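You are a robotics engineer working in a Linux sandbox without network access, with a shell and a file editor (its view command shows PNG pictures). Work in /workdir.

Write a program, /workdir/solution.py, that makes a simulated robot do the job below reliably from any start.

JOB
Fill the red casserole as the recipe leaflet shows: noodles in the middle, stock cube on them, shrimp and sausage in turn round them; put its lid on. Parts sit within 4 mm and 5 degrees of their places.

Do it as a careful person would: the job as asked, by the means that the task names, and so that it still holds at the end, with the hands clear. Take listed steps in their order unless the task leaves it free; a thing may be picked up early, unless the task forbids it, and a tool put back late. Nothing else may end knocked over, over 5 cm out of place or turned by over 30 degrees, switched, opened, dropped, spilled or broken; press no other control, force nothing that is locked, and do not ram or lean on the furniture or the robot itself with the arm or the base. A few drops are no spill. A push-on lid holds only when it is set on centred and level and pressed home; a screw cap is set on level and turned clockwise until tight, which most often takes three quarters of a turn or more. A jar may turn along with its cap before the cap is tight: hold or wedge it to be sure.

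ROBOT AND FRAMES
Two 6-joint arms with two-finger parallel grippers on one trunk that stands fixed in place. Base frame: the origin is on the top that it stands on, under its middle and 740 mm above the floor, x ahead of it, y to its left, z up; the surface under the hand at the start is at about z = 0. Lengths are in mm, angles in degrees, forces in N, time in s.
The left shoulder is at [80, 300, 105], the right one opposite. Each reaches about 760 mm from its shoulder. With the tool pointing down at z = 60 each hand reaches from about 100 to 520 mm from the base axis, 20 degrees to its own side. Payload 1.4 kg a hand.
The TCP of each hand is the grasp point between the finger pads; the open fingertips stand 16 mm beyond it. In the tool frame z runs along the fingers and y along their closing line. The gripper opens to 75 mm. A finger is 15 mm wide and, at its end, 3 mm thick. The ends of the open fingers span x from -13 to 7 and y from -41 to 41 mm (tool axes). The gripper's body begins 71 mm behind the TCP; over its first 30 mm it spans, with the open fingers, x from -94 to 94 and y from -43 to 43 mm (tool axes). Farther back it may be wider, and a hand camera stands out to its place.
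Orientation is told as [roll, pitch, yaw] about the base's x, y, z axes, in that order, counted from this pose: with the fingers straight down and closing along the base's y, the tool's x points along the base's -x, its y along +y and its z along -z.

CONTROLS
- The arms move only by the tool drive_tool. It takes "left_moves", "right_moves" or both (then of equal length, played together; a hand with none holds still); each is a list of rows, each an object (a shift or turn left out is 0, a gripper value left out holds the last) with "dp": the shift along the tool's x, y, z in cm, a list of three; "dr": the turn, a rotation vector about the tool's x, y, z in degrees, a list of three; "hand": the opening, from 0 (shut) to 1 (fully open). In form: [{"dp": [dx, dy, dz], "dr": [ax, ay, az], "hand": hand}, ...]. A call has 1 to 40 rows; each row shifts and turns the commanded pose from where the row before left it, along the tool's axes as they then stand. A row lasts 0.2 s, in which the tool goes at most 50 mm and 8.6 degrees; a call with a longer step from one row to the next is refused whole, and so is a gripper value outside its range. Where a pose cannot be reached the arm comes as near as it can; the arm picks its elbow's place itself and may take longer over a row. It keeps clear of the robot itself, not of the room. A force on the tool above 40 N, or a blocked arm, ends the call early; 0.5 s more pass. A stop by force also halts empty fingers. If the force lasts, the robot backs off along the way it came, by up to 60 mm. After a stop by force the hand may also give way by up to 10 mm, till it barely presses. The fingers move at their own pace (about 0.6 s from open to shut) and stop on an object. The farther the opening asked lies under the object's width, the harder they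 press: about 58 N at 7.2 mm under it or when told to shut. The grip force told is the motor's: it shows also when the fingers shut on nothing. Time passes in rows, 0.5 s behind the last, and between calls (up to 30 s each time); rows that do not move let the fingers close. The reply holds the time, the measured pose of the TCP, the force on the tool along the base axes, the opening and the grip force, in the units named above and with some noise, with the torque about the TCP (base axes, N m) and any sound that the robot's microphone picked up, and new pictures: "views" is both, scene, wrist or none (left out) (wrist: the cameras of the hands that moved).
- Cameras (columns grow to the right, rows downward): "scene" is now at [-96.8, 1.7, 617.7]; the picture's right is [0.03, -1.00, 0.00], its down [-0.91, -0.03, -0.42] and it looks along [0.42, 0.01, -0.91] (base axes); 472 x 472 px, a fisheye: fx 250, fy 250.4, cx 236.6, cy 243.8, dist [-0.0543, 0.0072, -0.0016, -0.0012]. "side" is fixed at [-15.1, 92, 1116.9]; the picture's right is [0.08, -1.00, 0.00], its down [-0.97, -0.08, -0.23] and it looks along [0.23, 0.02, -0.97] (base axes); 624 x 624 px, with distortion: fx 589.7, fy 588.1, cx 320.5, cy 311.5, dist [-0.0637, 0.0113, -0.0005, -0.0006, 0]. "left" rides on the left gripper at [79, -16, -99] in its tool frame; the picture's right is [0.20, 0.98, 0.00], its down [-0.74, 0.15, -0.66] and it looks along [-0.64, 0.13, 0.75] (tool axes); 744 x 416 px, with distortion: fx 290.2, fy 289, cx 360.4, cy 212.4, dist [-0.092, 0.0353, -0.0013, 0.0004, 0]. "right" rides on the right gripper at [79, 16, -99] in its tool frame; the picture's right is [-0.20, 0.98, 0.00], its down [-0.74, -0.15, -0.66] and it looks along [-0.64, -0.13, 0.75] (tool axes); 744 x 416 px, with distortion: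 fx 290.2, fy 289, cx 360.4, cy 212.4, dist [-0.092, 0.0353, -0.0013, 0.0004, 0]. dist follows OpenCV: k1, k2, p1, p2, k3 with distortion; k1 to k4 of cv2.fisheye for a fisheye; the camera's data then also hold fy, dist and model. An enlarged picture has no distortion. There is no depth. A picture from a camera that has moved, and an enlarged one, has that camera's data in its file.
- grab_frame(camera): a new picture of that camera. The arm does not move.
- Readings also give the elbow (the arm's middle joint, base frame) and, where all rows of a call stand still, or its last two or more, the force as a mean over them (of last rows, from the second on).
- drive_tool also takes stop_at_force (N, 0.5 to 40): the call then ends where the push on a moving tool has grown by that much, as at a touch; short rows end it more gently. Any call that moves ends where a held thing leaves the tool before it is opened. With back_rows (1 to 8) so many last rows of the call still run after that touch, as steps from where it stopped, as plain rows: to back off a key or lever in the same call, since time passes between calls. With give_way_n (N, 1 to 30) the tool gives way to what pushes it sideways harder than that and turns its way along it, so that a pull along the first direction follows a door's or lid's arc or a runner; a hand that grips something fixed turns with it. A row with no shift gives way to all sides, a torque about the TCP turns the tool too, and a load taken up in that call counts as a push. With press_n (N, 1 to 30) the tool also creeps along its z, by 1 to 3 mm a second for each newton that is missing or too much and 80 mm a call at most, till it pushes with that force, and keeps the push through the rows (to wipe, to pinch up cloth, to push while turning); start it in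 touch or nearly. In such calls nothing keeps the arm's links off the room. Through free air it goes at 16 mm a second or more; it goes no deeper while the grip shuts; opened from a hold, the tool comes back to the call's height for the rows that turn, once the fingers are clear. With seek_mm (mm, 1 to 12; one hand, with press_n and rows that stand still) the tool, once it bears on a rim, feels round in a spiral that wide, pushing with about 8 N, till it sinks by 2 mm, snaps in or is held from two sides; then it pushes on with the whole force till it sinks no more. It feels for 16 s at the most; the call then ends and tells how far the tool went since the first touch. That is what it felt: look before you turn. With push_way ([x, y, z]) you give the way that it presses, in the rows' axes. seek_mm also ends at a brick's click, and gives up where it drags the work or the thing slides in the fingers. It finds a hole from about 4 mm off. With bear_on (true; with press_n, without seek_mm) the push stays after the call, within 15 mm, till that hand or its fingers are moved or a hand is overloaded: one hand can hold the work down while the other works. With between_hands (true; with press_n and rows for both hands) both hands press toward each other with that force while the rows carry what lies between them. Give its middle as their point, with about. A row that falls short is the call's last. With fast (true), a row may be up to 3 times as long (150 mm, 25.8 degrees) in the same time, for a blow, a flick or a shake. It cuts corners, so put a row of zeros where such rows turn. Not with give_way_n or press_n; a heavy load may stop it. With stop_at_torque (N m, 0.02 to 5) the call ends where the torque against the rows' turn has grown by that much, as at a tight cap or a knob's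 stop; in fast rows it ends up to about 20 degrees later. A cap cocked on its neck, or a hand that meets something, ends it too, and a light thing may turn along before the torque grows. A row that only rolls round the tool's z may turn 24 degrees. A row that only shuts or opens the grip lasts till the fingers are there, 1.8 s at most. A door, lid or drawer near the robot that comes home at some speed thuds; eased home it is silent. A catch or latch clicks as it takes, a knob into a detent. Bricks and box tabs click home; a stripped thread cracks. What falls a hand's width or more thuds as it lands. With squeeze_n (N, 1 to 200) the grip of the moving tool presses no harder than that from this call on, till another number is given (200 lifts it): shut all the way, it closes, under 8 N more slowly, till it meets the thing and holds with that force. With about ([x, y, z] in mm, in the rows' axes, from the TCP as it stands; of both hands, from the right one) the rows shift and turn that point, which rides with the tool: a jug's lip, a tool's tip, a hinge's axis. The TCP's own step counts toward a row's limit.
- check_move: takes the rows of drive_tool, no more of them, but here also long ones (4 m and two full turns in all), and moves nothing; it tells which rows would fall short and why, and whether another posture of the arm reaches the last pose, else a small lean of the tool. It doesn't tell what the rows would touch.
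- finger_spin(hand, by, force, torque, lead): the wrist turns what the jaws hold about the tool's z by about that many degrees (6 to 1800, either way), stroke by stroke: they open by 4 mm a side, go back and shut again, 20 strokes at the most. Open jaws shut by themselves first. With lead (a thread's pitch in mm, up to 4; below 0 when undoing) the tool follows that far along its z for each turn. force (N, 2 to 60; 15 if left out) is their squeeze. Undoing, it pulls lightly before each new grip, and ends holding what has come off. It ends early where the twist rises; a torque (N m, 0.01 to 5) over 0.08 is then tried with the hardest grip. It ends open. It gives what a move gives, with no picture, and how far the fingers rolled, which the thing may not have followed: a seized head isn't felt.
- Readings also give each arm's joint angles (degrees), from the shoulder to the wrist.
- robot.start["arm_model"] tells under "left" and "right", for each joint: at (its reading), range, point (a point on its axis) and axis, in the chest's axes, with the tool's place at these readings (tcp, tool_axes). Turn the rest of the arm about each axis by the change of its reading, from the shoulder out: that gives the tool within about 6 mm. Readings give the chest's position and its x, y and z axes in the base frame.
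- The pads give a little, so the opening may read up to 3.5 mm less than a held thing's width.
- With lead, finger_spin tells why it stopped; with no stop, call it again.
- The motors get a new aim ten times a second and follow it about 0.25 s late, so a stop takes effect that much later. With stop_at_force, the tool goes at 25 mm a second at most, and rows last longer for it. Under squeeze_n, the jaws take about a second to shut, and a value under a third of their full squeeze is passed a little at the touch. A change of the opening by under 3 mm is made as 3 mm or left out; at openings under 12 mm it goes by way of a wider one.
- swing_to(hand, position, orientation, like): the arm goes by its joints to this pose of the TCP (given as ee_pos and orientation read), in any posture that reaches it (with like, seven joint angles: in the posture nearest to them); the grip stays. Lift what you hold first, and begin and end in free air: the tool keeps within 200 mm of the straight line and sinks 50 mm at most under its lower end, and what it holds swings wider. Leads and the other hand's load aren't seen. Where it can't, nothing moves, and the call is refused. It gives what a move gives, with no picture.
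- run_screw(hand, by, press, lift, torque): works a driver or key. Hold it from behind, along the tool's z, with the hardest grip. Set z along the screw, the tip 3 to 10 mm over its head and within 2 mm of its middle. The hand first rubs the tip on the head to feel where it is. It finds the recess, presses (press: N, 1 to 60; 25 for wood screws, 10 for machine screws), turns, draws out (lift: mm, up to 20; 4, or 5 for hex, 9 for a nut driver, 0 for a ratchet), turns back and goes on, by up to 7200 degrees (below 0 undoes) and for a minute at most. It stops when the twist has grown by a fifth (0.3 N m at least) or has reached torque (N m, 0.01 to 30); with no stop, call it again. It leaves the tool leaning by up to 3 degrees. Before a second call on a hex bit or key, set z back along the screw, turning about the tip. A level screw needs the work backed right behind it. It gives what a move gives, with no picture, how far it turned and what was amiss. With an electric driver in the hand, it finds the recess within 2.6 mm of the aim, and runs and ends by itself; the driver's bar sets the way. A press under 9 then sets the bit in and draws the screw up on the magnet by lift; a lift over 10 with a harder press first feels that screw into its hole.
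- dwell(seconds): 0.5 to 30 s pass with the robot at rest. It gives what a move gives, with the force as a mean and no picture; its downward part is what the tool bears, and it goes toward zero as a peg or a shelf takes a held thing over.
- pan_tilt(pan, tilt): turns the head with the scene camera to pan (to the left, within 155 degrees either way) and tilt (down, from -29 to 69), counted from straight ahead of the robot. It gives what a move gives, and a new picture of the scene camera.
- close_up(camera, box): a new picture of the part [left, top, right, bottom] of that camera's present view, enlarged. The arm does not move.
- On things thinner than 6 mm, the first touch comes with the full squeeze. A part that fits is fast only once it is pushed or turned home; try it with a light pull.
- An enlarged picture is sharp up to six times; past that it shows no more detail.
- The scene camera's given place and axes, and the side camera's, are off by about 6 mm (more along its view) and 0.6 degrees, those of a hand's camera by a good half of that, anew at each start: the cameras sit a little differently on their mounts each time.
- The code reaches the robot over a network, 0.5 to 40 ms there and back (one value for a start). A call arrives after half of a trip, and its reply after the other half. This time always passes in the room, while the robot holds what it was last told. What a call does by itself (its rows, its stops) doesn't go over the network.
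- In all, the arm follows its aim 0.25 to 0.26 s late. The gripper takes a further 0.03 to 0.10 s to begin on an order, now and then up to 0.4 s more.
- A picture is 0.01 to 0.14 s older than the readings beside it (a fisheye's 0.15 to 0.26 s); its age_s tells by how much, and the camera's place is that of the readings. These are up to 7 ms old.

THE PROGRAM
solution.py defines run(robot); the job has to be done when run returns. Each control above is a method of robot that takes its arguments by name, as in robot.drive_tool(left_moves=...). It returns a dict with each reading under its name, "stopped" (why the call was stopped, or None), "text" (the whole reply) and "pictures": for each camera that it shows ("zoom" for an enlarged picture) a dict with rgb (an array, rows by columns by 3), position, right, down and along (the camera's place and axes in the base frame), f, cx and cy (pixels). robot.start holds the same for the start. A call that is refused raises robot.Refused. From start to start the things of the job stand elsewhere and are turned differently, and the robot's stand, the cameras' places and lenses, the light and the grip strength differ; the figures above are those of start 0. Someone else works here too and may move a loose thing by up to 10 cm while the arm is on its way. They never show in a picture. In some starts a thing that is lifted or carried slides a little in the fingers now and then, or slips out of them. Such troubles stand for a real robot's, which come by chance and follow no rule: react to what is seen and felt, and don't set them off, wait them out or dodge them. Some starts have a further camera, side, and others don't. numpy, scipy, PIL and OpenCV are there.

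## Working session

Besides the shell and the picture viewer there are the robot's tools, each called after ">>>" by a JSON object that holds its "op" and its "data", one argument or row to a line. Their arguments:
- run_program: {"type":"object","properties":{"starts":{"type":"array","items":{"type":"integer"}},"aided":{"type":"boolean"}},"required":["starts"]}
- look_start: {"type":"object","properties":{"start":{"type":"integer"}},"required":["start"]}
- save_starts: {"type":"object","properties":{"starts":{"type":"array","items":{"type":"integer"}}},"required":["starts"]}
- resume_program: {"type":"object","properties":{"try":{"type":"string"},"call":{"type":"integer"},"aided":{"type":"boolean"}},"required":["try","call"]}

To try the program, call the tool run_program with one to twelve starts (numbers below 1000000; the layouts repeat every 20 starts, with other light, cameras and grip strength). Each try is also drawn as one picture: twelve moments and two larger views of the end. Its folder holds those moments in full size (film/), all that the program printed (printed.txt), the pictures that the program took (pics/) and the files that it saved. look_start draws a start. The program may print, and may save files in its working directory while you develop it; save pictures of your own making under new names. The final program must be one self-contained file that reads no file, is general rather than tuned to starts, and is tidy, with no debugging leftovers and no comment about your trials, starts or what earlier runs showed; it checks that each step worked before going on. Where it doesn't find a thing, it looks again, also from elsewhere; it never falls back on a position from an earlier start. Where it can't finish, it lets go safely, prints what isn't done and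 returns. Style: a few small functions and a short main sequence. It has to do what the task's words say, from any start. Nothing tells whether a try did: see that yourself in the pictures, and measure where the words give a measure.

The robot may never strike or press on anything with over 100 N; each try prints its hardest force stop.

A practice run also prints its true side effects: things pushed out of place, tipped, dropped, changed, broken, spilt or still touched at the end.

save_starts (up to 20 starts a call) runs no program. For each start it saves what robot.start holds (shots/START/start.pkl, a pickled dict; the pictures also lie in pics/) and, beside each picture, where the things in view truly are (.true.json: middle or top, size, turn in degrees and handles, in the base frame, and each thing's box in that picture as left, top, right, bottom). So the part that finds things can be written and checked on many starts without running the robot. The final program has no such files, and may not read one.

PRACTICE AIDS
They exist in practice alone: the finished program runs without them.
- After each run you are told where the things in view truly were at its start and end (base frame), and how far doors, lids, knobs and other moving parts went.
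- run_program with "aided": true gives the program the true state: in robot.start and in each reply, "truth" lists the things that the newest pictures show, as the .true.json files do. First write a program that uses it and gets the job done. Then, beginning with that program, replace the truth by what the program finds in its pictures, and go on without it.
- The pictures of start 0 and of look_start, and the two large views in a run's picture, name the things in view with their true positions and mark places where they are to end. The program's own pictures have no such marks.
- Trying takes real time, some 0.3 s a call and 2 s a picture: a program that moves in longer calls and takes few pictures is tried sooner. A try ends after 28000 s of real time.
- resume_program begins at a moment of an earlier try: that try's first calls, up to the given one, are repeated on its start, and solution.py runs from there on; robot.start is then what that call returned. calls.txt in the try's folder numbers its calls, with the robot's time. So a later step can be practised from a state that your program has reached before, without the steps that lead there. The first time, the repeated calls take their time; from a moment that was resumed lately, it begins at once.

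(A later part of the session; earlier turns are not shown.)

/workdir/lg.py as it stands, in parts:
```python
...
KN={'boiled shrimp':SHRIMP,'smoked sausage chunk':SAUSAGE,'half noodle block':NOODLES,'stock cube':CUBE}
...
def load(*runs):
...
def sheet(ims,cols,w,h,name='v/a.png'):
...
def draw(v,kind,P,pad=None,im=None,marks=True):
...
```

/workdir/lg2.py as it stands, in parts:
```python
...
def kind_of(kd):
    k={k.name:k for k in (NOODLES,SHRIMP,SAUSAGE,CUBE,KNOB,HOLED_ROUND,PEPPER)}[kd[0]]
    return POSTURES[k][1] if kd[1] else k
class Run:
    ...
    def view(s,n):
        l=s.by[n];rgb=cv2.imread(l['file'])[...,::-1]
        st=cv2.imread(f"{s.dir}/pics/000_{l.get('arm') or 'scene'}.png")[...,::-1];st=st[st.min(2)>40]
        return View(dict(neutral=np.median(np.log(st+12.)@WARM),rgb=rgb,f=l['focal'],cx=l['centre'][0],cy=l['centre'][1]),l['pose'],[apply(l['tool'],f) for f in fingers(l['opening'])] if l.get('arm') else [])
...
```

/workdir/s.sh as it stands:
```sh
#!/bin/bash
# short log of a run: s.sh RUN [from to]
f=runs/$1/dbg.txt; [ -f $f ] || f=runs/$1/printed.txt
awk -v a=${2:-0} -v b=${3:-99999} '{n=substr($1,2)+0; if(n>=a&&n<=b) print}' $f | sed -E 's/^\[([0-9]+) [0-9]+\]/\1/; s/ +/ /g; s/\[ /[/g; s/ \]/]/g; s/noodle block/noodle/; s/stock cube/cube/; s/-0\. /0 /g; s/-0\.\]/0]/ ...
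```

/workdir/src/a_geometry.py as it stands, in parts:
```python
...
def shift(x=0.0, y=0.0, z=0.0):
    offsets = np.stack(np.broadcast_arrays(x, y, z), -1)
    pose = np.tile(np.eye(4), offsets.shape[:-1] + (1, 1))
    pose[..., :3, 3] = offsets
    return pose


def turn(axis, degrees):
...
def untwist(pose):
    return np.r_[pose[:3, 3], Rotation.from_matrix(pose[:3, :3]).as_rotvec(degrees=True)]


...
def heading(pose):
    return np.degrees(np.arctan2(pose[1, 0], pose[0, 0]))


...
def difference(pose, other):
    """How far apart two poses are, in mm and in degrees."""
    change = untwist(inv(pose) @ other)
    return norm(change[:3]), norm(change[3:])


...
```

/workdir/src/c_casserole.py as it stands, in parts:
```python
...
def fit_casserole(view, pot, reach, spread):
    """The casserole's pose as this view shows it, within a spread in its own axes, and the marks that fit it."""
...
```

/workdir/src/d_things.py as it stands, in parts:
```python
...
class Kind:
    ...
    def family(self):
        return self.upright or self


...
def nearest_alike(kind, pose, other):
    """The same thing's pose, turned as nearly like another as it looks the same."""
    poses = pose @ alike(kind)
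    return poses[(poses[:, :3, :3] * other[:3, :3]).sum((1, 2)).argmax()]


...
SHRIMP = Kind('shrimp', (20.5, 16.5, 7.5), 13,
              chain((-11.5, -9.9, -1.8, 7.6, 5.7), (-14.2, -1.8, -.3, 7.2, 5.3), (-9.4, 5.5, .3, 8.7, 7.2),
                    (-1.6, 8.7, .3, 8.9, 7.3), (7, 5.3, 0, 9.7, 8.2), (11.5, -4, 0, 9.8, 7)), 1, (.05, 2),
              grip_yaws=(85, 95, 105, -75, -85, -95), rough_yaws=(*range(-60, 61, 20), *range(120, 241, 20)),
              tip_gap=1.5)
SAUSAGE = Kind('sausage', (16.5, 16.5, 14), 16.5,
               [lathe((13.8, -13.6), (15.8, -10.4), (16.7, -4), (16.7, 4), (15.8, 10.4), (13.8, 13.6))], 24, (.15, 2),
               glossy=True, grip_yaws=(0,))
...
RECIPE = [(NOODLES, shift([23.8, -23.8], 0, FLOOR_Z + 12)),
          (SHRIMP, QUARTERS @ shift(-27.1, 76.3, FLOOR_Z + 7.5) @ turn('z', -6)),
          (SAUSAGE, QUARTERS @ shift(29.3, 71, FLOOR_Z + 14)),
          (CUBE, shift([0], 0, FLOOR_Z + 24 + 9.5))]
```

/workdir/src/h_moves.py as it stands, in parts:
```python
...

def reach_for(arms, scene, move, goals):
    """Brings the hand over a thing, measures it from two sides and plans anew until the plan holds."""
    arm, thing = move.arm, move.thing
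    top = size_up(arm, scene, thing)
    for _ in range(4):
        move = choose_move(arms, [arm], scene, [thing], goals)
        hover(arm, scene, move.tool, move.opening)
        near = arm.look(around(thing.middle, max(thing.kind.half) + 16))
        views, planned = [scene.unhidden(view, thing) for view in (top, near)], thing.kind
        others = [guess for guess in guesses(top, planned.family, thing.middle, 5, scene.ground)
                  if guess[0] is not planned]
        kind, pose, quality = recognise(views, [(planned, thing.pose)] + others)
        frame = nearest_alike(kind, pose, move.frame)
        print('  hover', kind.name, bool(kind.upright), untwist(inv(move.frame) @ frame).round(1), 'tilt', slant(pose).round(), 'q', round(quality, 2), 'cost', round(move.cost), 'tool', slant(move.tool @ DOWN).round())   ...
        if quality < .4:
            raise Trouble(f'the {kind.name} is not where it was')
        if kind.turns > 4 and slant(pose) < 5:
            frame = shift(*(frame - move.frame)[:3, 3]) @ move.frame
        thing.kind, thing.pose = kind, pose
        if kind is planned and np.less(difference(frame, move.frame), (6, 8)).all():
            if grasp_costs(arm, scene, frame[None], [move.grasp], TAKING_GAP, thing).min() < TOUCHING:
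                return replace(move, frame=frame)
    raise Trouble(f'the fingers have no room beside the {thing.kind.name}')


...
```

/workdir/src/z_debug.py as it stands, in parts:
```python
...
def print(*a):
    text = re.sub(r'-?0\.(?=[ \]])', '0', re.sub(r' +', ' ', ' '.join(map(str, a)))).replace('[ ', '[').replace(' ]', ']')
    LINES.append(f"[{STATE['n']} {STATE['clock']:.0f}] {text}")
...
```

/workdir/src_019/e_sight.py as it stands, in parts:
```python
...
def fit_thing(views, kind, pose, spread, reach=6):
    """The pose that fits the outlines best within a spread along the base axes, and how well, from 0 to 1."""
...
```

```bash
cd /workdir && ls runs | tail -30 && W=140 ./s.sh 021_start1 | grep -v "ring\|size" | head -130
```

```text
011_start1
012_start1
012_start2
012_start3
013_start1
014_start1
015_start14
016_start1
016_start2
017_start1
017_start2
018_start1
019_start0
019_start1
019_start2
020_start1
021_start0
021_start1
021_start14
021_start19
021_start2
021_start3
021_start5
021_start8
022_start10
022_start12
022_start13
022_start2
022_start6
022_start9
26 cal left 7 [0.5 4.2] [[-44.7, -11.4, -18.3, -0.0, -3.8, 0.0], [12.9, -3.0, -33.9, -1.0, -0.0, -2.4], [8.5, 22.6, 30.4, -0.6, 3.3, 14.7]]
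29 Looking again: the left arm has no free way
54 cal left 10 [0.1 0.4] [[-7.0, -3.9, -0.5, 0.0, -1.1, 0.0], [-0.4, -1.3, 0.4, -0.3, -0.1, -0.0], [0.2, 0.8, -0.8, 0.1, 1.3, 3.9]]
77 cal right 10 [0.1 0.4] [[-20.0, -6.1, -1.5, -0.2, -0.7, -0.0], [-1.3, 1.2, 0.1, 0.2, 0.1, 0.3], [-0.4, -0.1, -0.7, -2.5, -0.8, 2.3]]
84 
85 move noodle [286 -119 21] right 5 -> [209 50 17] 0.0
92 hover noodle False [0.7 0.2 -0.2 0 0 0.3] tilt 0.0 q 0.51 cost 4 tool 12.0
96 grip 43.4 of 46.0 left [-0.1 1.5 1.3 -1.1 0.3 0.1]
99 held [-0.2 3 -2.1 -0.8 0.3 0.9] 0.88 43.4
102 down [-0.3 -0.6 -0.3 -0.5 -0.5 0.1] error [0 0 0]
114 no0.52
115 move noodle [369 -122 21] right 35 -> [211 107 17] 0.0
122 hover noodle False [0.3 0.2 -0.5 0 0 0] tilt 0.0 q 0.73 cost 32 tool 12.0
125 grip 43.4 of 46.0 left [-0.6 0 3.3 -0.7 -0.2 -0.1]
128 held [0.1 2.5 -0.3 -1.5 0 0.7] 0.7 43.4
134 down [-0.2 0.3 0.1 0 0.2 0.1] error [0 0 0]
147 no0.22 no2.32
147 push left [-23 0] 9.3 7.0
169 no0.18 no0.51
170 move shrimp [116 -70 17] right 17 -> [235 -3 12] 0.0
178 hover shrimp False [-0.6 0.2 -1 0 0 -2.1] tilt 0.0 q 0.79 cost 15 tool 0.0
183 grip 39.3 of 41.1 left [1 0.7 0.8 -0.4 0.5 0]
186 held [0.9 -0.7 -0.9 0.7 -0.7 0.7] 0.87 39.3
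190 down [0 -0.1 1.1 0.1 -0.3 0] error [0 0 0]
204 no0.30 no0.56 sh0.43
205 move shrimp [203 -149 17] left 18 -> [185 151 12] 0.0
214 hover shrimp False [0.2 0 1 0 0 -0.8] tilt 0.0 q 0.87 cost 16 tool 0.0
218 grip 38.5 of 41.1 left [0.8 0.3 1.4 0.5 1 -0.1]
221 held [0.6 -0.9 -0.9 1.8 -1 -1.8] 0.91 38.5
230 down [-0.6 0.5 1.5 1 0.7 0] error [0 0 0]
245 no0.24 no0.41 sh0.60 sh0.25
246 move shrimp [144 -152 17] right 22 -> [133 49 12] 0.0
254 hover shrimp False [1.3 0.2 -2 0 0 -1.3] tilt 0.0 q 0.63 cost 21 tool 0.0
258 grip 39.0 of 41.1 left [0.5 2.3 0 0.4 0.2 -0.1]
261 held [0.7 -1.4 0.1 -0.3 -1.2 0.6] 0.89 39.0
264 down [0.2 -0.4 1.1 -0.1 0.2 -0.2] error [0 0 0]
280 no0.54 no0.47 sh0.38 sh0.51 sh0.54
281 move shrimp [205 -91 17] right 41 -> [287 99 12] 0.0
288 hover shrimp False [0.2 0 1.3 0 0 0.4] tilt 0.0 q 0.89 cost 40 tool 12.0
292 grip 39.0 of 42.3 left [0.6 0.8 0.6 0.2 0.9 0.4]
295 held [0.6 0.6 -1.1 0.1 -1.1 2] 0.9 39.0
304 down [-0.5 0.3 2.9 0.1 -0.3 0.2] error [0 0 0]
321 no0.37 no0.73 sh0.45 sh0.53 sh0.55 sh0.47
322 move sausage [204 -224 23] right 7 -> [140 105 19] 0.0
330 hover sausage False [0 -0.3 2.2 0 0 6.5] tilt 0.0 q 0.82 cost 7 tool 0.0
334 grip 32.0 of 33.4 left [-1.1 -0.1 0.7 0.1 0.4 0.2]
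337 held [-1 0.1 -0.5 0 0 0] 1.0 32.0
345 down [-0.5 0.2 1.7 -0.1 0 0] error [0 0 0]
363 no0.34 no0.83 sh0.44 sh0.53 sh0.58 sh0.49 sa0.40
363 Looking again: the noodle is out of reach
377 no0.36 no0.83 sh0.50 sh0.56 sh0.56 sh0.46 sa0.41
378 move sausage [301 -216 23] right 11 -> [179 4 19] 0.0
385 hover sausage False [0 0.5 1.4 0 0 -5.9] tilt 0.0 q 0.74 cost 11 tool 0.0
390 grip 33.0 of 33.4 left [0.5 -2 0.9 1.2 0 0.1]
393 held [-0.1 1.3 -0.1 0 0 0] 1.0 33.0
404 down [-0.7 0.9 3.4 -0.2 0.3 0] error [0 0 0]
424 no0.32 no0.85 sh0.41 sh0.65 sh0.62 sh0.50 sa0.43 sa0.23
424 Looking again: the noodle is out of reach
439 no0.28 no0.73 sh0.44 sh0.59 sh0.55 sh0.44 sa0.40 sa0.18
440 move sausage [435 -239 14] right 12 -> [241 144 19] 0.0
448 hover sausage False [0 0.1 0.5 0 0 -2.5] tilt 0.0 q 0.86 cost 12 tool 34.0
453 grip 32.5 of 33.4 left [0.3 2 0.4 -0.5 0.5 0.1]
456 held [0.3 0.2 0.2 1.9 -1.7 0] 0.91 32.5
459 down [-0.4 -0.8 -0.3 -0.3 0.5 -0.1] error [0 0 0]
479 no0.30 no0.74 sh0.43 sh0.57 sh0.60 sh0.51 sa0.47 sa0.25 sa0.24
482 move sausage [105 -207 23] left 21 -> [280 43 19] 0.0
490 hover sausage False [-0.1 -0.7 1.8 0 0 1.7] tilt 0.0 q 0.72 cost 18 tool 41.0
499 grip 32.8 of 33.4 left [-1.1 0.7 0.6 -0.1 -0.1 0.4]
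502 held [-1.1 0 -3.4 0.7 3.3 0] 0.92 32.8
511 down [0.8 -0.6 0.9 0 0 0] error [0 0 0]
532 no0.80 no0.82 sh0.63 sh0.27 sh0.55 sh0.54 sa0.24 sa0.20 sa0.24 sa0.73
533 move sausage [283 42 19] left 16 -> [280 43 19] 0.0
540 hover sausage False [0 0 -2 0 0 -7.4] tilt 0.0 q 0.71 cost 16 tool 35.0
545 grip 32.0 of 33.4 left [0.7 -0.3 0.4 -0.4 0.1 0.3]
548 held [-0.7 -1.7 -1.4 -1.6 0.7 0] 0.6 32.0
554 down [0.9 0.2 -0.4 0.2 0.1 0.2] error [-0.5 0.2 5.4]
575 no0.86 no0.83 sh0.89 sh0.30 sh0.63 sh0.52 sa0.29 sa0.27 sa0.27 sa0.60
575 push left [23 0] 3.2 16.0
606 no0.84 no0.52 sh0.73 sh0.34 sh0.59 sh0.55 sa0.27 sa0.24 sa0.24 sa0.67
607 move sausage [281 40 19] right 14 -> [280 43 19] 0.0
618 hover sausage False [0.1 -0.7 -1 -13.5 -1.6 5.7] tilt 14.0 q 0.89 cost 13 tool 0.0
625 hover sausage False [0.2 -0.7 0.4 -13.1 -3.7 6.8] tilt 0.0 q 0.77 cost 18 tool 30.0
628 grip 32.8 of 33.4 left [-0.5 0.1 -0.7 0.2 -0.8 -0.2]
631 held [-0.3 -1.7 -0.2 -0.1 -0.1 0.1] 0.34 32.8
641 down [1.2 -0.4 0.8 -0.5 -0.9 -0.1] error [0 0 0]
662 no1.22 no0.54 sh0.43 sh0.71 sh0.65 sh0.51 sa0.42 sa0.20 sa0.35 sa0.83
662 Looking again: the noodle is out of reach
679 no1.27 no0.57 sh0.49 sh0.61 sh0.57 sh0.41 sa0.41 sa0.19 sa0.24 sa0.77
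679 Looking again: the noodle is out of reach
696 no1.30 no0.55 sh0.46 sh0.59 sh0.55 sh0.47 sa0.43 sa0.22 sa0.20 sa0.76
696 Looking again: the noodle is out of reach
713 no1.32 no0.62 sh0.45 sh0.59 sh0.59 sh0.41 sa0.45 sa0.22 sa0.23 sa0.76
713 Looking again: the noodle is out of reach
730 no1.28 no0.64 sh0.43 sh0.56 sh0.57 sh0.42 sa0.56 sa0.20 sa0.24 sa0.76
730 Looking again: the noodle is out of reach
747 no1.30 no0.60 sh0.44 sh0.63 sh0.58 sh0.38 sa0.44 sa0.22 sa0.24 sa0.78
747 Looking again: the noodle is out of reach
764 no1.31 no0.63 sh0.45 sh0.61 sh0.56 sh0.43 sa0.45 sa0.21 sa0.22 sa0.75
764 Looking again: the noodle is out of reach
781 no1.29 no0.61 sh0.49 sh0.64 sh0.55 sh0.48 sa0.44 sa0.19 sa0.22 sa0.75
781 Looking again: the noodle is out of reach
798 no1.32 no0.65 sh0.46 sh0.62 sh0.57 sh0.43 sa0.46 sa0.22 sa0.23 sa0.77
798 Looking again: the noodle is out of reach
815 no1.31 no0.58 sh0.43 sh0.66 sh0.55 sh0.41 sa0.42 sa0.15 sa0.17 sa0.73
815 Looking again: the noodle is out of reach
832 no1.29 no0.56 sh0.47 sh0.67 sh0.50 sh0.48 sa0.39 sa0.15 sa0.18 sa0.71
832 Looking again: the noodle is out of reach
849 no1.32 no0.61 sh0.43 sh0.66 sh0.57 sh0.41 sa0.45 sa0.19 sa0.23 sa0.77
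849 Looking again: the noodle is out of reach
866 no1.31 no0.61 sh0.41 sh0.64 sh0.55 sh0.39 sa0.46 sa0.19 sa0.20 sa0.75
867 move sausage [283 42 19] right 12 -> [280 43 19] 0.0
875 hover sausage False [0 0.1 -1.9 0 0 -6.7] tilt 0.0 q 0.98 cost 8 tool 0.0
880 grip 32.5 of 33.4 left [0.7 1.3 -0.5 -0.8 0.1 0.1]
883 held [1.1 -0.3 0.6 0 -0.2 -0.1] 0.97 32.5
889 down [-0.4 0.4 -0.2 0.6 0.1 0.1] error [-0.1 0.3 5.3]
911 no1.81 no1.01 sh0.42 sh0.66 sh0.58 sh0.42 sa0.44 sa0.19 sa0.25 sa0.36
911 push left [-23 0] 3.8 19.0
944 no1.09 no0.83 sh0.60 sh0.25 sh0.56 sh0.54 sa0.23 sa0.23 sa0.28 sa0.22
945 move cube [476 -181 11] right 30 -> [270 -102 22] 64.0
952 hover cube False [-0.4 0.1 3.1 0 0 -0.2] tilt 0.0 q 0.92 cost 9 tool 12.0
957 grip 20.3 of 21.0 left [0.4 -1.4 1.4 0.6 0.4 -0.2]
960 held [-3.8 -4.7 0.8 4.1 -0.4 -4.1] 0.61 20.3
960 SLID
970 down [-0.2 -0.8 3 -0.3 -0.3 -0.1] error [0 0 0]
992 no0.93 no0.95 sh0.41 sh0.67 sh0.58 sh0.43 sa0.47 sa0.20 sa0.21 sa0.33 st1.36
992 push left [0 45] 1.7 19.0
1023 no0.89 no0.77 sh0.58 sh0.41 sh0.60 sh0.59 sa0.25 sa0.26 sa0.26 sa0.25 st1.36
1024 move cube [210 79 38] left 9 -> [210 74 38] 0.0
1033 hover cube True [0 0.2 -0.5 0 0 0.6] tilt 0.0 q 0.89 cost 30 tool 12.0
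1037 grip 20.5 of 21.0 left [-1.7 0.1 1.3 -1.3 -1 -0.6]
```

```bash
cd /workdir && cat lg.py lg2.py t42.py | head -120
```

```text
import pickle,sys,time,glob
for f in('a_geometry','b_arm','c_casserole','d_things','e_sight','f_plan','g_scene','h_moves','i_main'): exec(compile(open(f'/workdir/src/{f}.py').read(),f'src/{f}.py','exec'))
np.set_printoptions(precision=1,suppress=True,linewidth=170)
KN={'boiled shrimp':SHRIMP,'smoked sausage chunk':SAUSAGE,'half noodle block':NOODLES,'stock cube':CUBE}
KK={k.name:k for k in KN.values()}
def load(*runs):
    out=[]
    for r in runs:
        for i,l in enumerate(pickle.load(open(f'/workdir/runs/{r}/log.pkl','rb'))['log']):
            l['id']=f"{r[:3]}.{r.split('start')[1]}:{i}";d=l['v']
            l['view']=View(dict(rgb=d['rgb'],f=d['focal'],cx=d['centre'][0],cy=d['centre'][1]),d['pose'],[apply(l['tool'],f) for f in fingers(l['opening'])] if l.get('tool') is not None else [])
            if l.get('kind'):
                T=[t for t in l['truth'] if t['name'] in KN and KN[t['name']].name==l['kind']]
                if T:
                    t=min(T,key=lambda t:norm(t['centre']-l['at']));l['P']=shift(*t['centre'])@turn('z',t['yaw']);l['tilt']=t['tilt']
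            out.append(l)
    return out
def sheet(ims,cols,w,h,name='v/a.png'):
    rows=[]
    for r in range(0,len(ims),cols):
        row=[]
        for n,im in ims[r:r+cols]:
            im=np.nan_to_num(im).clip(0,255).astype(np.uint8)
            if im.ndim==2: im=np.dstack([im]*3)
            k=min(w/im.shape[1],h/im.shape[0]);t=np.zeros((h,w,3),np.uint8);m=cv2.resize(im,None,fx=k,fy=k,interpolation=cv2.INTER_AREA)[:h,:w];t[:m.shape[0],:m.shape[1]]=m
            cv2.putText(t,n,(3,12),0,.42,(0,0,255),1);row.append(t)
        while len(row)<cols: row.append(np.zeros((h,w,3),np.uint8))
        rows.append(np.hstack(row))
    cv2.imwrite(name,np.vstack(rows)[...,::-1])
def draw(v,kind,P,pad=None,im=None,marks=True):
    if im is None: im=(v.rgb*np.where(v.clear,1,.6)[...,None]).astype(np.uint8)
    p,a,o=outline(kind,inv(P)@v.pose);px=v.pixels(apply(P,p))
    for x in px: cv2.circle(im,tuple(np.round(x*8).astype(int)),8,(0,0,255),-1,cv2.LINE_AA,3)
    if marks:
        m,n=sight_outline(v,tone(v,kind),kind,P,2.5)
        for x in m[2][:,:2]*v.focal+v.centre: cv2.circle(im,tuple(np.round(x*8).astype(int)),7,(0,255,0),-1,cv2.LINE_AA,3)
    if pad:
        lo=np.clip(px.min(0)-pad,0,None).astype(int);hi=(px.max(0)+pad).astype(int);im=im[lo[1]:hi[1],lo[0]:hi[0]]
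    return im
from lg import *
KN['casserole lid']=KNOB
def kind_of(kd):
    k={k.name:k for k in (NOODLES,SHRIMP,SAUSAGE,CUBE,KNOB,HOLED_ROUND,PEPPER)}[kd[0]]
    return POSTURES[k][1] if kd[1] else k
class Run:
    def __init__(s,name):
        s.dir=f'/workdir/runs/{name}';s.log=pickle.load(open(s.dir+'/log.pkl','rb'));s.by={l['n']:l for l in s.log}
        for l,f in zip(s.log,sorted(glob.glob(s.dir+'/pics/*_zoom.png'),key=lambda f:int(f.split('/')[-1].split('_')[0]))): l['file']=f
        s.pot0=[l['pot'] for l in s.log if l['pot'] is not None][0]
        T=[t for l in s.log for t in (l['truth'] or []) if t['name']=='red casserole']
        if T: P=shift(*T[0]['centre'][:2])@turn('z',T[0]['yaw']);P=min(P@turn('z',[0,180]),key=lambda p:difference(p,s.pot0)[1]);s.T=shift(*(s.pot0-P)[:3,3])   # truth -> program frame (shift only)
        if T: s.Tr=s.pot0@inv(P)
    def view(s,n):
        l=s.by[n];rgb=cv2.imread(l['file'])[...,::-1]
        st=cv2.imread(f"{s.dir}/pics/000_{l.get('arm') or 'scene'}.png")[...,::-1];st=st[st.min(2)>40]
        return View(dict(neutral=np.median(np.log(st+12.)@WARM),rgb=rgb,f=l['focal'],cx=l['centre'][0],cy=l['centre'][1]),l['pose'],[apply(l['tool'],f) for f in fingers(l['opening'])] if l.get('arm') else [])
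    def truth(s,n,rot=True):
        return [(KN[t['name']],(s.Tr if rot else s.T)@shift(*t['centre'])@turn('z',t['yaw']),t['tilt']) for t in s.by[n]['truth'] if t['name'] in KN]
    def scene(s,n):
        l=s.by[n];sc=Scene.__new__(Scene);sc.pot,sc.board,sc.lid=l['pot'],l['board'],l['lid'];sc.things=[Thing(kind_of(k),p) for k,p in l['things']];sc.walls=[];return sc
def rebuild(R):
    sc=Scene.__new__(Scene);l=R.log[3];sc.pot=R.pot0;wide=R.view(R.log[2]['n']);sc.things=[]
    sc.find_board_and_lid(wide);sc.walls,sc.depth=find_leaflets(wide,sc.pot,sc.board);return sc,wide
# true poses of one kind around given calls: t42.py RUN word n...
import pickle,sys,numpy as np
C,N=pickle.load(open(f'runs/{sys.argv[1]}/calls.pkl','rb'));C={c[0]:c for c in C}
for a in sys.argv[3:]:
    lo,hi=map(int,a.split('-'));last=None;print('--')
    for n in range(lo,hi+1):
        c=C[n];T=[(*map(int,t['centre']),int(t['yaw']),t['tilt']) for t in (c[3] or []) if sys.argv[2] in t['name']]
        if T!=last: print(n,c[1][:5],T,c[4]['left_opening'],c[4]['right_opening'])
        last=T
```

```bash
cd /workdir && cat > t45.py <<'E'
# measurement error of inspect: measured pose (in pot frame) against truth (in true pot frame)
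from lg2 import *
rows=[]
for name in sys.argv[1:]:
    R=Run(name);L=R.log
    for i,l in enumerate(L[:-1]):
        if 'inspect' in l['by'] and 'inspect' not in L[i+1]['by']:
            nx=L[i+1]
            j=i
            while 'inspect' in L[j-1]['by']: j-=1
            tr={}
            pot=None
            for m in L[j:i+1]:
                for t in m['truth'] or []:
                    if t['name']=='red casserole': pot=t
            T=L[j]['truth'] or []
            if pot is None: continue
            P=shift(*pot['centre'][:2])@turn('z',pot['yaw']);mine=l['pot'];P=min(P@turn('z',[0,180]),key=lambda p:difference(p,mine)[1])
            for kd,pose in nx['things']:
                k=kind_of(kd)
                if norm((pose-mine)[:2,3])>110: continue
                c=[(mine@inv(P)@shift(*t['centre'])@turn('z',t['yaw']),t['tilt']) for t in T if KN.get(t['name']) is k.family]
                if not c: continue
                tp,tilt=min(c,key=lambda p:norm((p[0]-pose)[:2,3]))
                per=360/k.family.turns
                dy=0 if k.family.turns>4 else (heading(pose)-heading(tp)+per/2)%per-per/2
                rows.append((name,l['n'],l['arm'],k.name,*(pose-tp)[:2,3],dy,tilt,tp[2,3]))
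import collections
G=collections.defaultdict(list)
for r in rows:
    if r[7]<3: G[r[3]].append(r[4:7])
for k,v in G.items():
    v=np.array(v);d=norm(v[:,:2],axis=1);print(k,len(v),'xy pct50/90/99',np.percentile(d,[50,90,99]),'yaw',np.percentile(abs(v[:,2]),[50,90,99]),'mean',v.mean(0))
G=collections.defaultdict(list)
for r in rows:
    if r[7]<3: G[r[0],r[2],r[3]].append(r[4:7])
for k in sorted(G):
    v=np.array(G[k]);print(*k,len(v),'mean',v.mean(0),'sd',v.std(0))
E
python3 t45.py 021_start0 021_start1 021_start2 021_start5 021_start8 021_start19 021_start3 021_start14
```

```text
noodle block 411 xy pct50/90/99 [0.8 1.4 5.9] yaw [0.3 0.8 1.5] mean [-0.2  0.3 -0.1]
shrimp 450 xy pct50/90/99 [1.6 2.3 2.9] yaw [0.4 1.2 2.4] mean [-0.1 -0.1  0.1]
sausage 184 xy pct50/90/99 [0.6 1.1 1.8] yaw [0. 0. 0.] mean [ 0.3 -0.1  0. ]
stock cube 3 xy pct50/90/99 [0.5 0.6 0.6] yaw [0.5 0.7 0.8] mean [ 0.2 -0.  -0.2]
021_start0 right noodle block 57 mean [-0.1  0.9 -0.1] sd [0.3 0.5 0.5]
021_start0 right sausage 34 mean [0.3 0.2 0. ] sd [0.4 0.4 0. ]
021_start0 right shrimp 66 mean [-0.1 -0.8 -0.3] sd [0.7 0.8 0.3]
021_start0 right stock cube 1 mean [ 0.   0.3 -0.8] sd [0. 0. 0.]
021_start1 left noodle block 16 mean [ 0.3 -1.3  0.1] sd [0.3 0.6 0.3]
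021_start1 left sausage 24 mean [ 0.5 -0.4  0. ] sd [0.6 0.8 0. ]
021_start1 left shrimp 26 mean [-0.5  0.5  1.1] sd [1.2 1.1 0.6]
021_start1 left stock cube 1 mean [ 0.2 -0.6  0.5] sd [0. 0. 0.]
021_start1 right noodle block 51 mean [0.2 0.1 0.3] sd [0.3 0.7 0.4]
021_start1 right sausage 73 mean [0.4 0.1 0. ] sd [0.5 0.3 0. ]
021_start1 right shrimp 92 mean [ 0.1 -1.   0.6] sd [1.1 1.1 0.4]
021_start1 right stock cube 1 mean [ 0.4  0.2 -0.4] sd [0. 0. 0.]
021_start14 left noodle block 32 mean [-0.3 -0.8 -0. ] sd [1.3 0.3 0.2]
021_start14 left shrimp 49 mean [-0.1  0.6  0.5] sd [1.4 0.7 1.3]
021_start14 right noodle block 11 mean [-0.1 -0.3 -0.2] sd [0.4 0.8 0.3]
021_start14 right shrimp 10 mean [ 0.6 -0.3  0.3] sd [1.1 0.6 0.9]
021_start19 left noodle block 36 mean [-0.4  0.6 -0.1] sd [0.3 0.5 0.5]
021_start19 left shrimp 13 mean [1.2 0.9 0.5] sd [0.1 0.1 0.2]
021_start19 right noodle block 5 mean [-0.1  0.9 -0.1] sd [0.4 0.2 0.4]
021_start19 right shrimp 1 mean [ 1.7 -0.4  0.2] sd [0. 0. 0.]
021_start2 left noodle block 55 mean [-0.2  0.2 -0.2] sd [0.3 0.2 0.3]
021_start2 left sausage 51 mean [ 0.  -0.4  0. ] sd [0.3 0.4 0. ]
021_start2 left shrimp 86 mean [-0.5  0.2 -0.2] sd [0.7 1.3 0.5]
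021_start3 left noodle block 41 mean [-0.1 -0.1 -0.5] sd [1.3 0.6 0.6]
021_start3 left shrimp 23 mean [-0.3  1.8 -0.3] sd [1.  0.5 0.3]
021_start3 right noodle block 23 mean [-0.1  0.3 -0.3] sd [0.5 0.4 0.4]
021_start3 right shrimp 15 mean [ 0.1  0.7 -0.2] sd [1.2 0.6 0.3]
021_start5 left noodle block 37 mean [0.5 0.7 0.2] sd [0.3 0.5 0.2]
021_start5 left sausage 1 mean [0.3 1.4 0. ] sd [0. 0. 0.]
021_start5 left shrimp 29 mean [-0.   1.1 -0.4] sd [0.5 0.9 0.6]
021_start5 right noodle block 8 mean [ 0.6  1.2 -0.2] sd [0.4 0.8 0.3]
021_start5 right sausage 1 mean [0.9 0.8 0. ] sd [0. 0. 0.]
021_start5 right shrimp 7 mean [ 0.8  0.3 -0.5] sd [0.6 1.  0.4]
021_start8 right noodle block 39 mean [-1.3  0.8 -0. ] sd [2.5 0.4 0.7]
021_start8 right shrimp 33 mean [-0.1 -1.6  0. ] sd [0.8 0.5 1.1]
```

```bash
cd /workdir && sed -i "s|rows.append((name,l\['n'\],l\['arm'\],k.name,\*(pose-tp)\[:2,3\],dy,tilt,tp\[2,3\]))|rows.append((name,l['n'],l['arm'],k.name,*((inv(tp)@pose)[:2,3] if k is SHRIMP else (pose-tp)[:2,3]),dy,tilt,tp[2,3],round(heading(inv(mine)@tp)/90)%4,tp,mine))|" t45.py && cat >> t45.py <<'E'
G=collections.defaultdict(list)
for r in rows:
    if r[7]<3 and r[3]=='shrimp': G[r[9]].append(r[4:7])
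for k in sorted(G):
    v=np.array(G[k]);print('quarter',k,len(v),'mean',v.mean(0),'sd',v.std(0))
E
python3 t45.py 021_start0 021_start1 021_start2 021_start5 021_start8 021_start19 021_start3 021_start14 | grep "shrimp\|quarter"; python3 - <<'E'
import json,glob
f=sorted(glob.glob('/workdir/shots/0/pics/*.true.json'))[0]
d=json.load(open(f));print(f)
for t in (d if isinstance(d,list) else d.get('things',d)):
    if 'shrimp' in str(t) or 'place' in str(t): print(t)
E
```

```text
shrimp 450 xy pct50/90/99 [1.6 2.3 2.9] yaw [0.4 1.2 2.4] mean [ 0.2 -1.2  0.1]
021_start0 right shrimp 66 mean [ 0.6 -0.9 -0.3] sd [0.6 0.6 0.3]
021_start1 left shrimp 26 mean [-0.3 -1.6  1.1] sd [0.4 0.7 0.6]
021_start1 right shrimp 92 mean [-0.2 -1.5  0.6] sd [0.8 0.8 0.4]
021_start14 left shrimp 49 mean [ 0.1 -1.4  0.5] sd [0.6 0.9 1.3]
021_start14 right shrimp 10 mean [-0.1 -1.   0.3] sd [0.5 0.9 0.9]
021_start19 left shrimp 13 mean [ 1.  -1.1  0.5] sd [0.1 0.1 0.2]
021_start19 right shrimp 1 mean [-0.3 -1.7  0.2] sd [0. 0. 0.]
021_start2 left shrimp 86 mean [ 0.1 -1.4 -0.2] sd [0.5 0.5 0.5]
021_start3 left shrimp 23 mean [ 1.6 -1.1 -0.3] sd [0.4 0.9 0.3]
021_start3 right shrimp 15 mean [ 0.8 -1.1 -0.2] sd [0.6 0.4 0.3]
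021_start5 left shrimp 29 mean [ 0.8 -0.3 -0.4] sd [1.1 0.7 0.6]
021_start5 right shrimp 7 mean [ 1.  -0.7 -0.5] sd [0.3 0.6 0.4]
021_start8 right shrimp 33 mean [-0.8 -1.5  0. ] sd [0.3 0.7 1.1]
quarter 0 94 mean [ 0.2 -1.3  0.5] sd [0.8 0.8 1. ]
quarter 1 101 mean [ 0.  -1.7  0.1] sd [0.5 0.8 0.8]
quarter 2 148 mean [ 0.1 -0.9  0.1] sd [1.1 0.5 0.8]
quarter 3 107 mean [ 0.5 -1.2  0. ] sd [0.6 0.8 0.5]
/workdir/shots/0/pics/000_left.true.json
{'name': 'boiled shrimp', 'centre': [155.0, -26.0, 16.0], 'size': [41.0, 33.0, 15.0], 'yaw': -69.0, 'tilt': 0, 'foot_top_z': [9.0, 24.0]}
{'name': 'boiled shrimp', 'centre': [121.0, -96.0, 16.0], 'size': [41.0, 33.0, 15.0], 'yaw': 137.0, 'tilt': 0, 'foot_top_z': [9.0, 24.0]}
{'name': 'boiled shrimp', 'centre': [211.0, -24.0, 16.0], 'size': [41.0, 33.0, 15.0], 'yaw': 91.0, 'tilt': 0, 'foot_top_z': [9.0, 24.0]}
{'name': 'boiled shrimp', 'centre': [215.0, -99.0, 16.0], 'size': [41.0, 33.0, 15.0], 'yaw': 171.0, 'tilt': 0, 'foot_top_z': [9.0, 24.0]}
```

```bash
cd /workdir && cat > t46.py <<'E'
# table measurement error of shrimp in own frame (after hover), and true offsets of things in pot from their places
from lg2 import *
import collections
A=[];B=collections.defaultdict(list)
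for name in sys.argv[1:]:
    R=Run(name);L=R.log;pot=None;seen=set()
    for i,l in enumerate(L[:-1]):
        for t in l['truth'] or []:
            if t['name']=='red casserole': pot=t
        if pot is None or l['pot'] is None: continue
        P=shift(*pot['centre'][:2])@turn('z',pot['yaw']);mine=l['pot'];P=min(P@turn('z',[0,180]),key=lambda p:difference(p,mine)[1])
        if l['by'][-2:]==['reach_for','look'] or l['by'][-1]=='reach_for':
            for kd,pose in l['things']:
                if kd[0]=='shrimp' and norm(pose[:3,3]-l['at'])<3 and norm((pose-mine)[:2,3])>110:
                    c=[(mine@inv(P)@shift(*t['centre'])@turn('z',t['yaw']),t['tilt']) for t in l['truth'] if t['name']=='boiled shrimp']
                    tp,tilt=min(c,key=lambda p:norm((p[0]-pose)[:2,3]))
                    if tilt<3: A.append(untwist(inv(tp)@pose)[[0,1,5]])
        if 'inspect' in l['by'] and 'inspect' not in L[i-1]['by']:
            for t in l['truth'] or []:
                k=KN.get(t['name'])
                if k in dict(RECIPE) and norm(np.array(t['centre'][:2])-P[:2,3])<105:
                    tp=inv(P)@shift(*t['centre'])@turn('z',t['yaw']);pl=dict(RECIPE)[k];j=norm((pl-tp)[:,:2,3],axis=1).argmin()
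                    if (k,j) not in seen:
                        seen.add((k,j));o=inv(pl[j])@nearest_alike(k,tp,pl[j]);B[k.name].append((name[4:],j,*o[:2,3].round(1),0 if k is SAUSAGE else round(heading(o),1),t['tilt']))
A=np.array(A);print(len(A),A.mean(0),A.std(0))
for k,v in B.items():
    print(k);print(' | '.join(' '.join(map(str,x)).replace('start','s') for x in v))
E
python3 t46.py 021_start0 021_start1 021_start2 021_start5 021_start8 021_start19 021_start3 021_start14 019_start0 019_start1 019_start2
```

```text
55 [-0.2 -0.1 -0.2] [1.2 1.  1.4]
noodle block
s0 0 0.2 -1.0 -1.0 0 | s0 1 -8.2 -1.0 -0.0 0 | s1 0 -2.8 -0.6 0.0 0 | s1 1 -9.2 0.4 0.0 0 | s2 1 -0.2 -2.0 -0.0 0 | s2 0 12.2 3.0 0.0 0 | s5 1 -0.2 -1.3 -0.0 0 | s5 0 11.2 0.8 1.0 0 | s8 0 0.2 -0.6 -1.0 0 | s8 1 -12.2 1.4 -1.0 0 | s19 0 -4.8 0.0 -0.0 0 | s19 1 -11.2 -7.0 1.0 0 | s3 0 2.2 2.0 1.0 0 | s3 1 -7.2 1.0 -0.0 0 | s14 0 -0.7 -1.8 -0.0 0 | s14 1 -9.2 -1.7 -0.0 0 | s0 0 -0.8 -1.0 -2.0 0 | s0 1 -7.2 -2.0 -1.0 0 | s1 0 0.3 -2.2 -0.0 0 | s1 1 -12.2 -0.3 1.0 0 | s2 1 0.8 -5.0 -0.0 0 | s2 0 7.2 1.0 0.0 0
shrimp
s0 1 0.1 -0.3 2.0 0 | s0 3 2.1 -0.1 2.0 0 | s0 2 -1.0 0.6 1.0 0 | s0 0 -1.9 -0.5 1.0 0 | s1 3 -0.3 0.2 2.0 0 | s1 1 0.7 0.3 1.0 0 | s1 2 1.8 -0.5 1.0 0 | s1 0 -0.5 2.2 1.0 0 | s2 1 -1.0 0.6 2.0 0 | s2 0 0.1 -0.3 -0.0 0 | s2 3 1.0 0.8 -0.0 0 | s2 2 1.0 0.8 2.0 0 | s5 2 -0.7 -1.7 2.0 0 | s5 1 -1.0 0.2 3.0 0 | s5 0 0.5 -2.6 1.0 0 | s5 3 1.0 0.5 1.0 0 | s8 1 -0.5 2.2 -1.0 0 | s8 2 0.7 0.3 4.0 0 | s19 2 0.2 -1.3 2.0 0 | s3 3 -2.2 2.5 1.0 0 | s3 2 -1.6 -2.5 1.0 0 | s14 2 1.8 1.7 4.0 0 | s14 3 1.0 0.5 2.0 0 | s14 0 -0.3 2.4 -1.0 0 | s0 2 -2.1 1.5 10.0 0 | s0 1 -1.9 -0.5 9.0 0 | s0 3 1.1 -0.2 5.0 0 | s0 0 -0.8 -1.4 7.0 0 | s1 1 -0.5 -0.3 8.0 0 | s1 3 -2.5 -0.6 8.0 0 | s1 0 -2.1 3.5 7.0 0 | s1 2 -1.5 -0.4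 8.0 0 | s2 1 -2.0 0.5 8.0 0 | s2 0 -0.7 -2.4 7.0 0 | s2 2 0.0 0.7 7.0 0 | s2 3 -1.2 2.6 6.0 0
sausage
s0 2 2.7 2.0 0 0 | s0 1 -1.3 0.0 0 0 | s0 3 1.7 1.0 0 0 | s0 0 1.7 0.0 0 180 | s1 2 1.5 -0.5 0 0 | s1 3 0.5 -0.5 0 0 | s1 1 0.5 -0.5 0 0 | s1 0 0.4 1.5 0 0 | s2 0 -1.3 1.0 0 0 | s2 3 -0.3 -1.0 0 0 | s2 1 -4.3 -8.0 0 0 | s5 1 -4.7 -5.6 0 0 | s0 3 -1.3 -1.0 0 0 | s0 1 -0.3 1.0 0 0 | s0 0 1.7 1.0 0 0 | s0 2 -1.3 -2.0 0 180 | s1 1 -1.8 2.0 0 0 | s1 0 -0.8 2.0 0 0 | s1 3 -0.9 4.0 0 0 | s2 1 -0.3 -1.0 0 0 | s2 0 -1.3 1.0 0 0 | s2 3 1.7 1.0 0 0 | s2 2 -5.3 2.0 0 0
stock cube
s0 0 -1.0 2.0 8.0 90 | s1 0 -4.1 2.9 3.0 0 | s0 0 1.0 -2.0 -1.0 0 | s2 0 0.0 -1.0 0.0 0
```

```bash
cd /workdir && cat > t47.py <<'E'
from lg2 import *
ims=[]
for name,n0 in (('021_start1',321),('021_start2',400),('021_start8',260)):
    R=Run(name);L=[l for l in R.log if l['n']<=n0 and 'inspect' in l['by']]
    j=max(i for i,l in enumerate(L) if 'look_down' in l['by'] and i+3<len(L))
    l=L[j];v=R.view(l['n']);pot=[t for t in l['truth'] if t['name']=='red casserole'][0]
    mine=l['pot'];P=shift(*pot['centre'][:2])@turn('z',pot['yaw']);P=min(P@turn('z',[0,180]),key=lambda p:difference(p,mine)[1])
    corr=mine@inv(fit_casserole(v,mine,12,[5,5,2,.3,.3,1.5])[0])
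    print(name,untwist(inv(mine)@corr@mine))
    for m in L[j+1:j+7]:
        if 'look_down' in m['by']: break
        w=R.view(m['n']);w.pose=corr@w.pose
        c=[(KN[t['name']],mine@inv(P)@shift(*t['centre'])@turn('z',t['yaw'])) for t in l['truth'] if t['name'] in KN]
        k,tp=min(c,key=lambda p:norm(p[1][:2,3]-m['at'][:2]))
        if k is SHRIMP:
            tp[2,3]=12.5
            f,q=fit_thing([w],k,tp,[4,4,.4,.3,.3,8],4)
            im=cv2.resize(w.rgb,None,fx=1,fy=1).astype(np.uint8)
            ims.append((str(untwist(inv(tp)@f)[[0,1,5]]),draw(w,k,tp,60,im)))
sheet(ims[:8],4,330,300)
E
python3 t47.py
```

```text
021_start1 [-0.4  0.3 -0.4  0.1 -0.   0. ]
021_start2 [ 0.1  0.2 -0.1 -0.1 -0.1 -0.1]
021_start8 [-0.1  0.6 -0.   0.2 -0.  -0. ]
```

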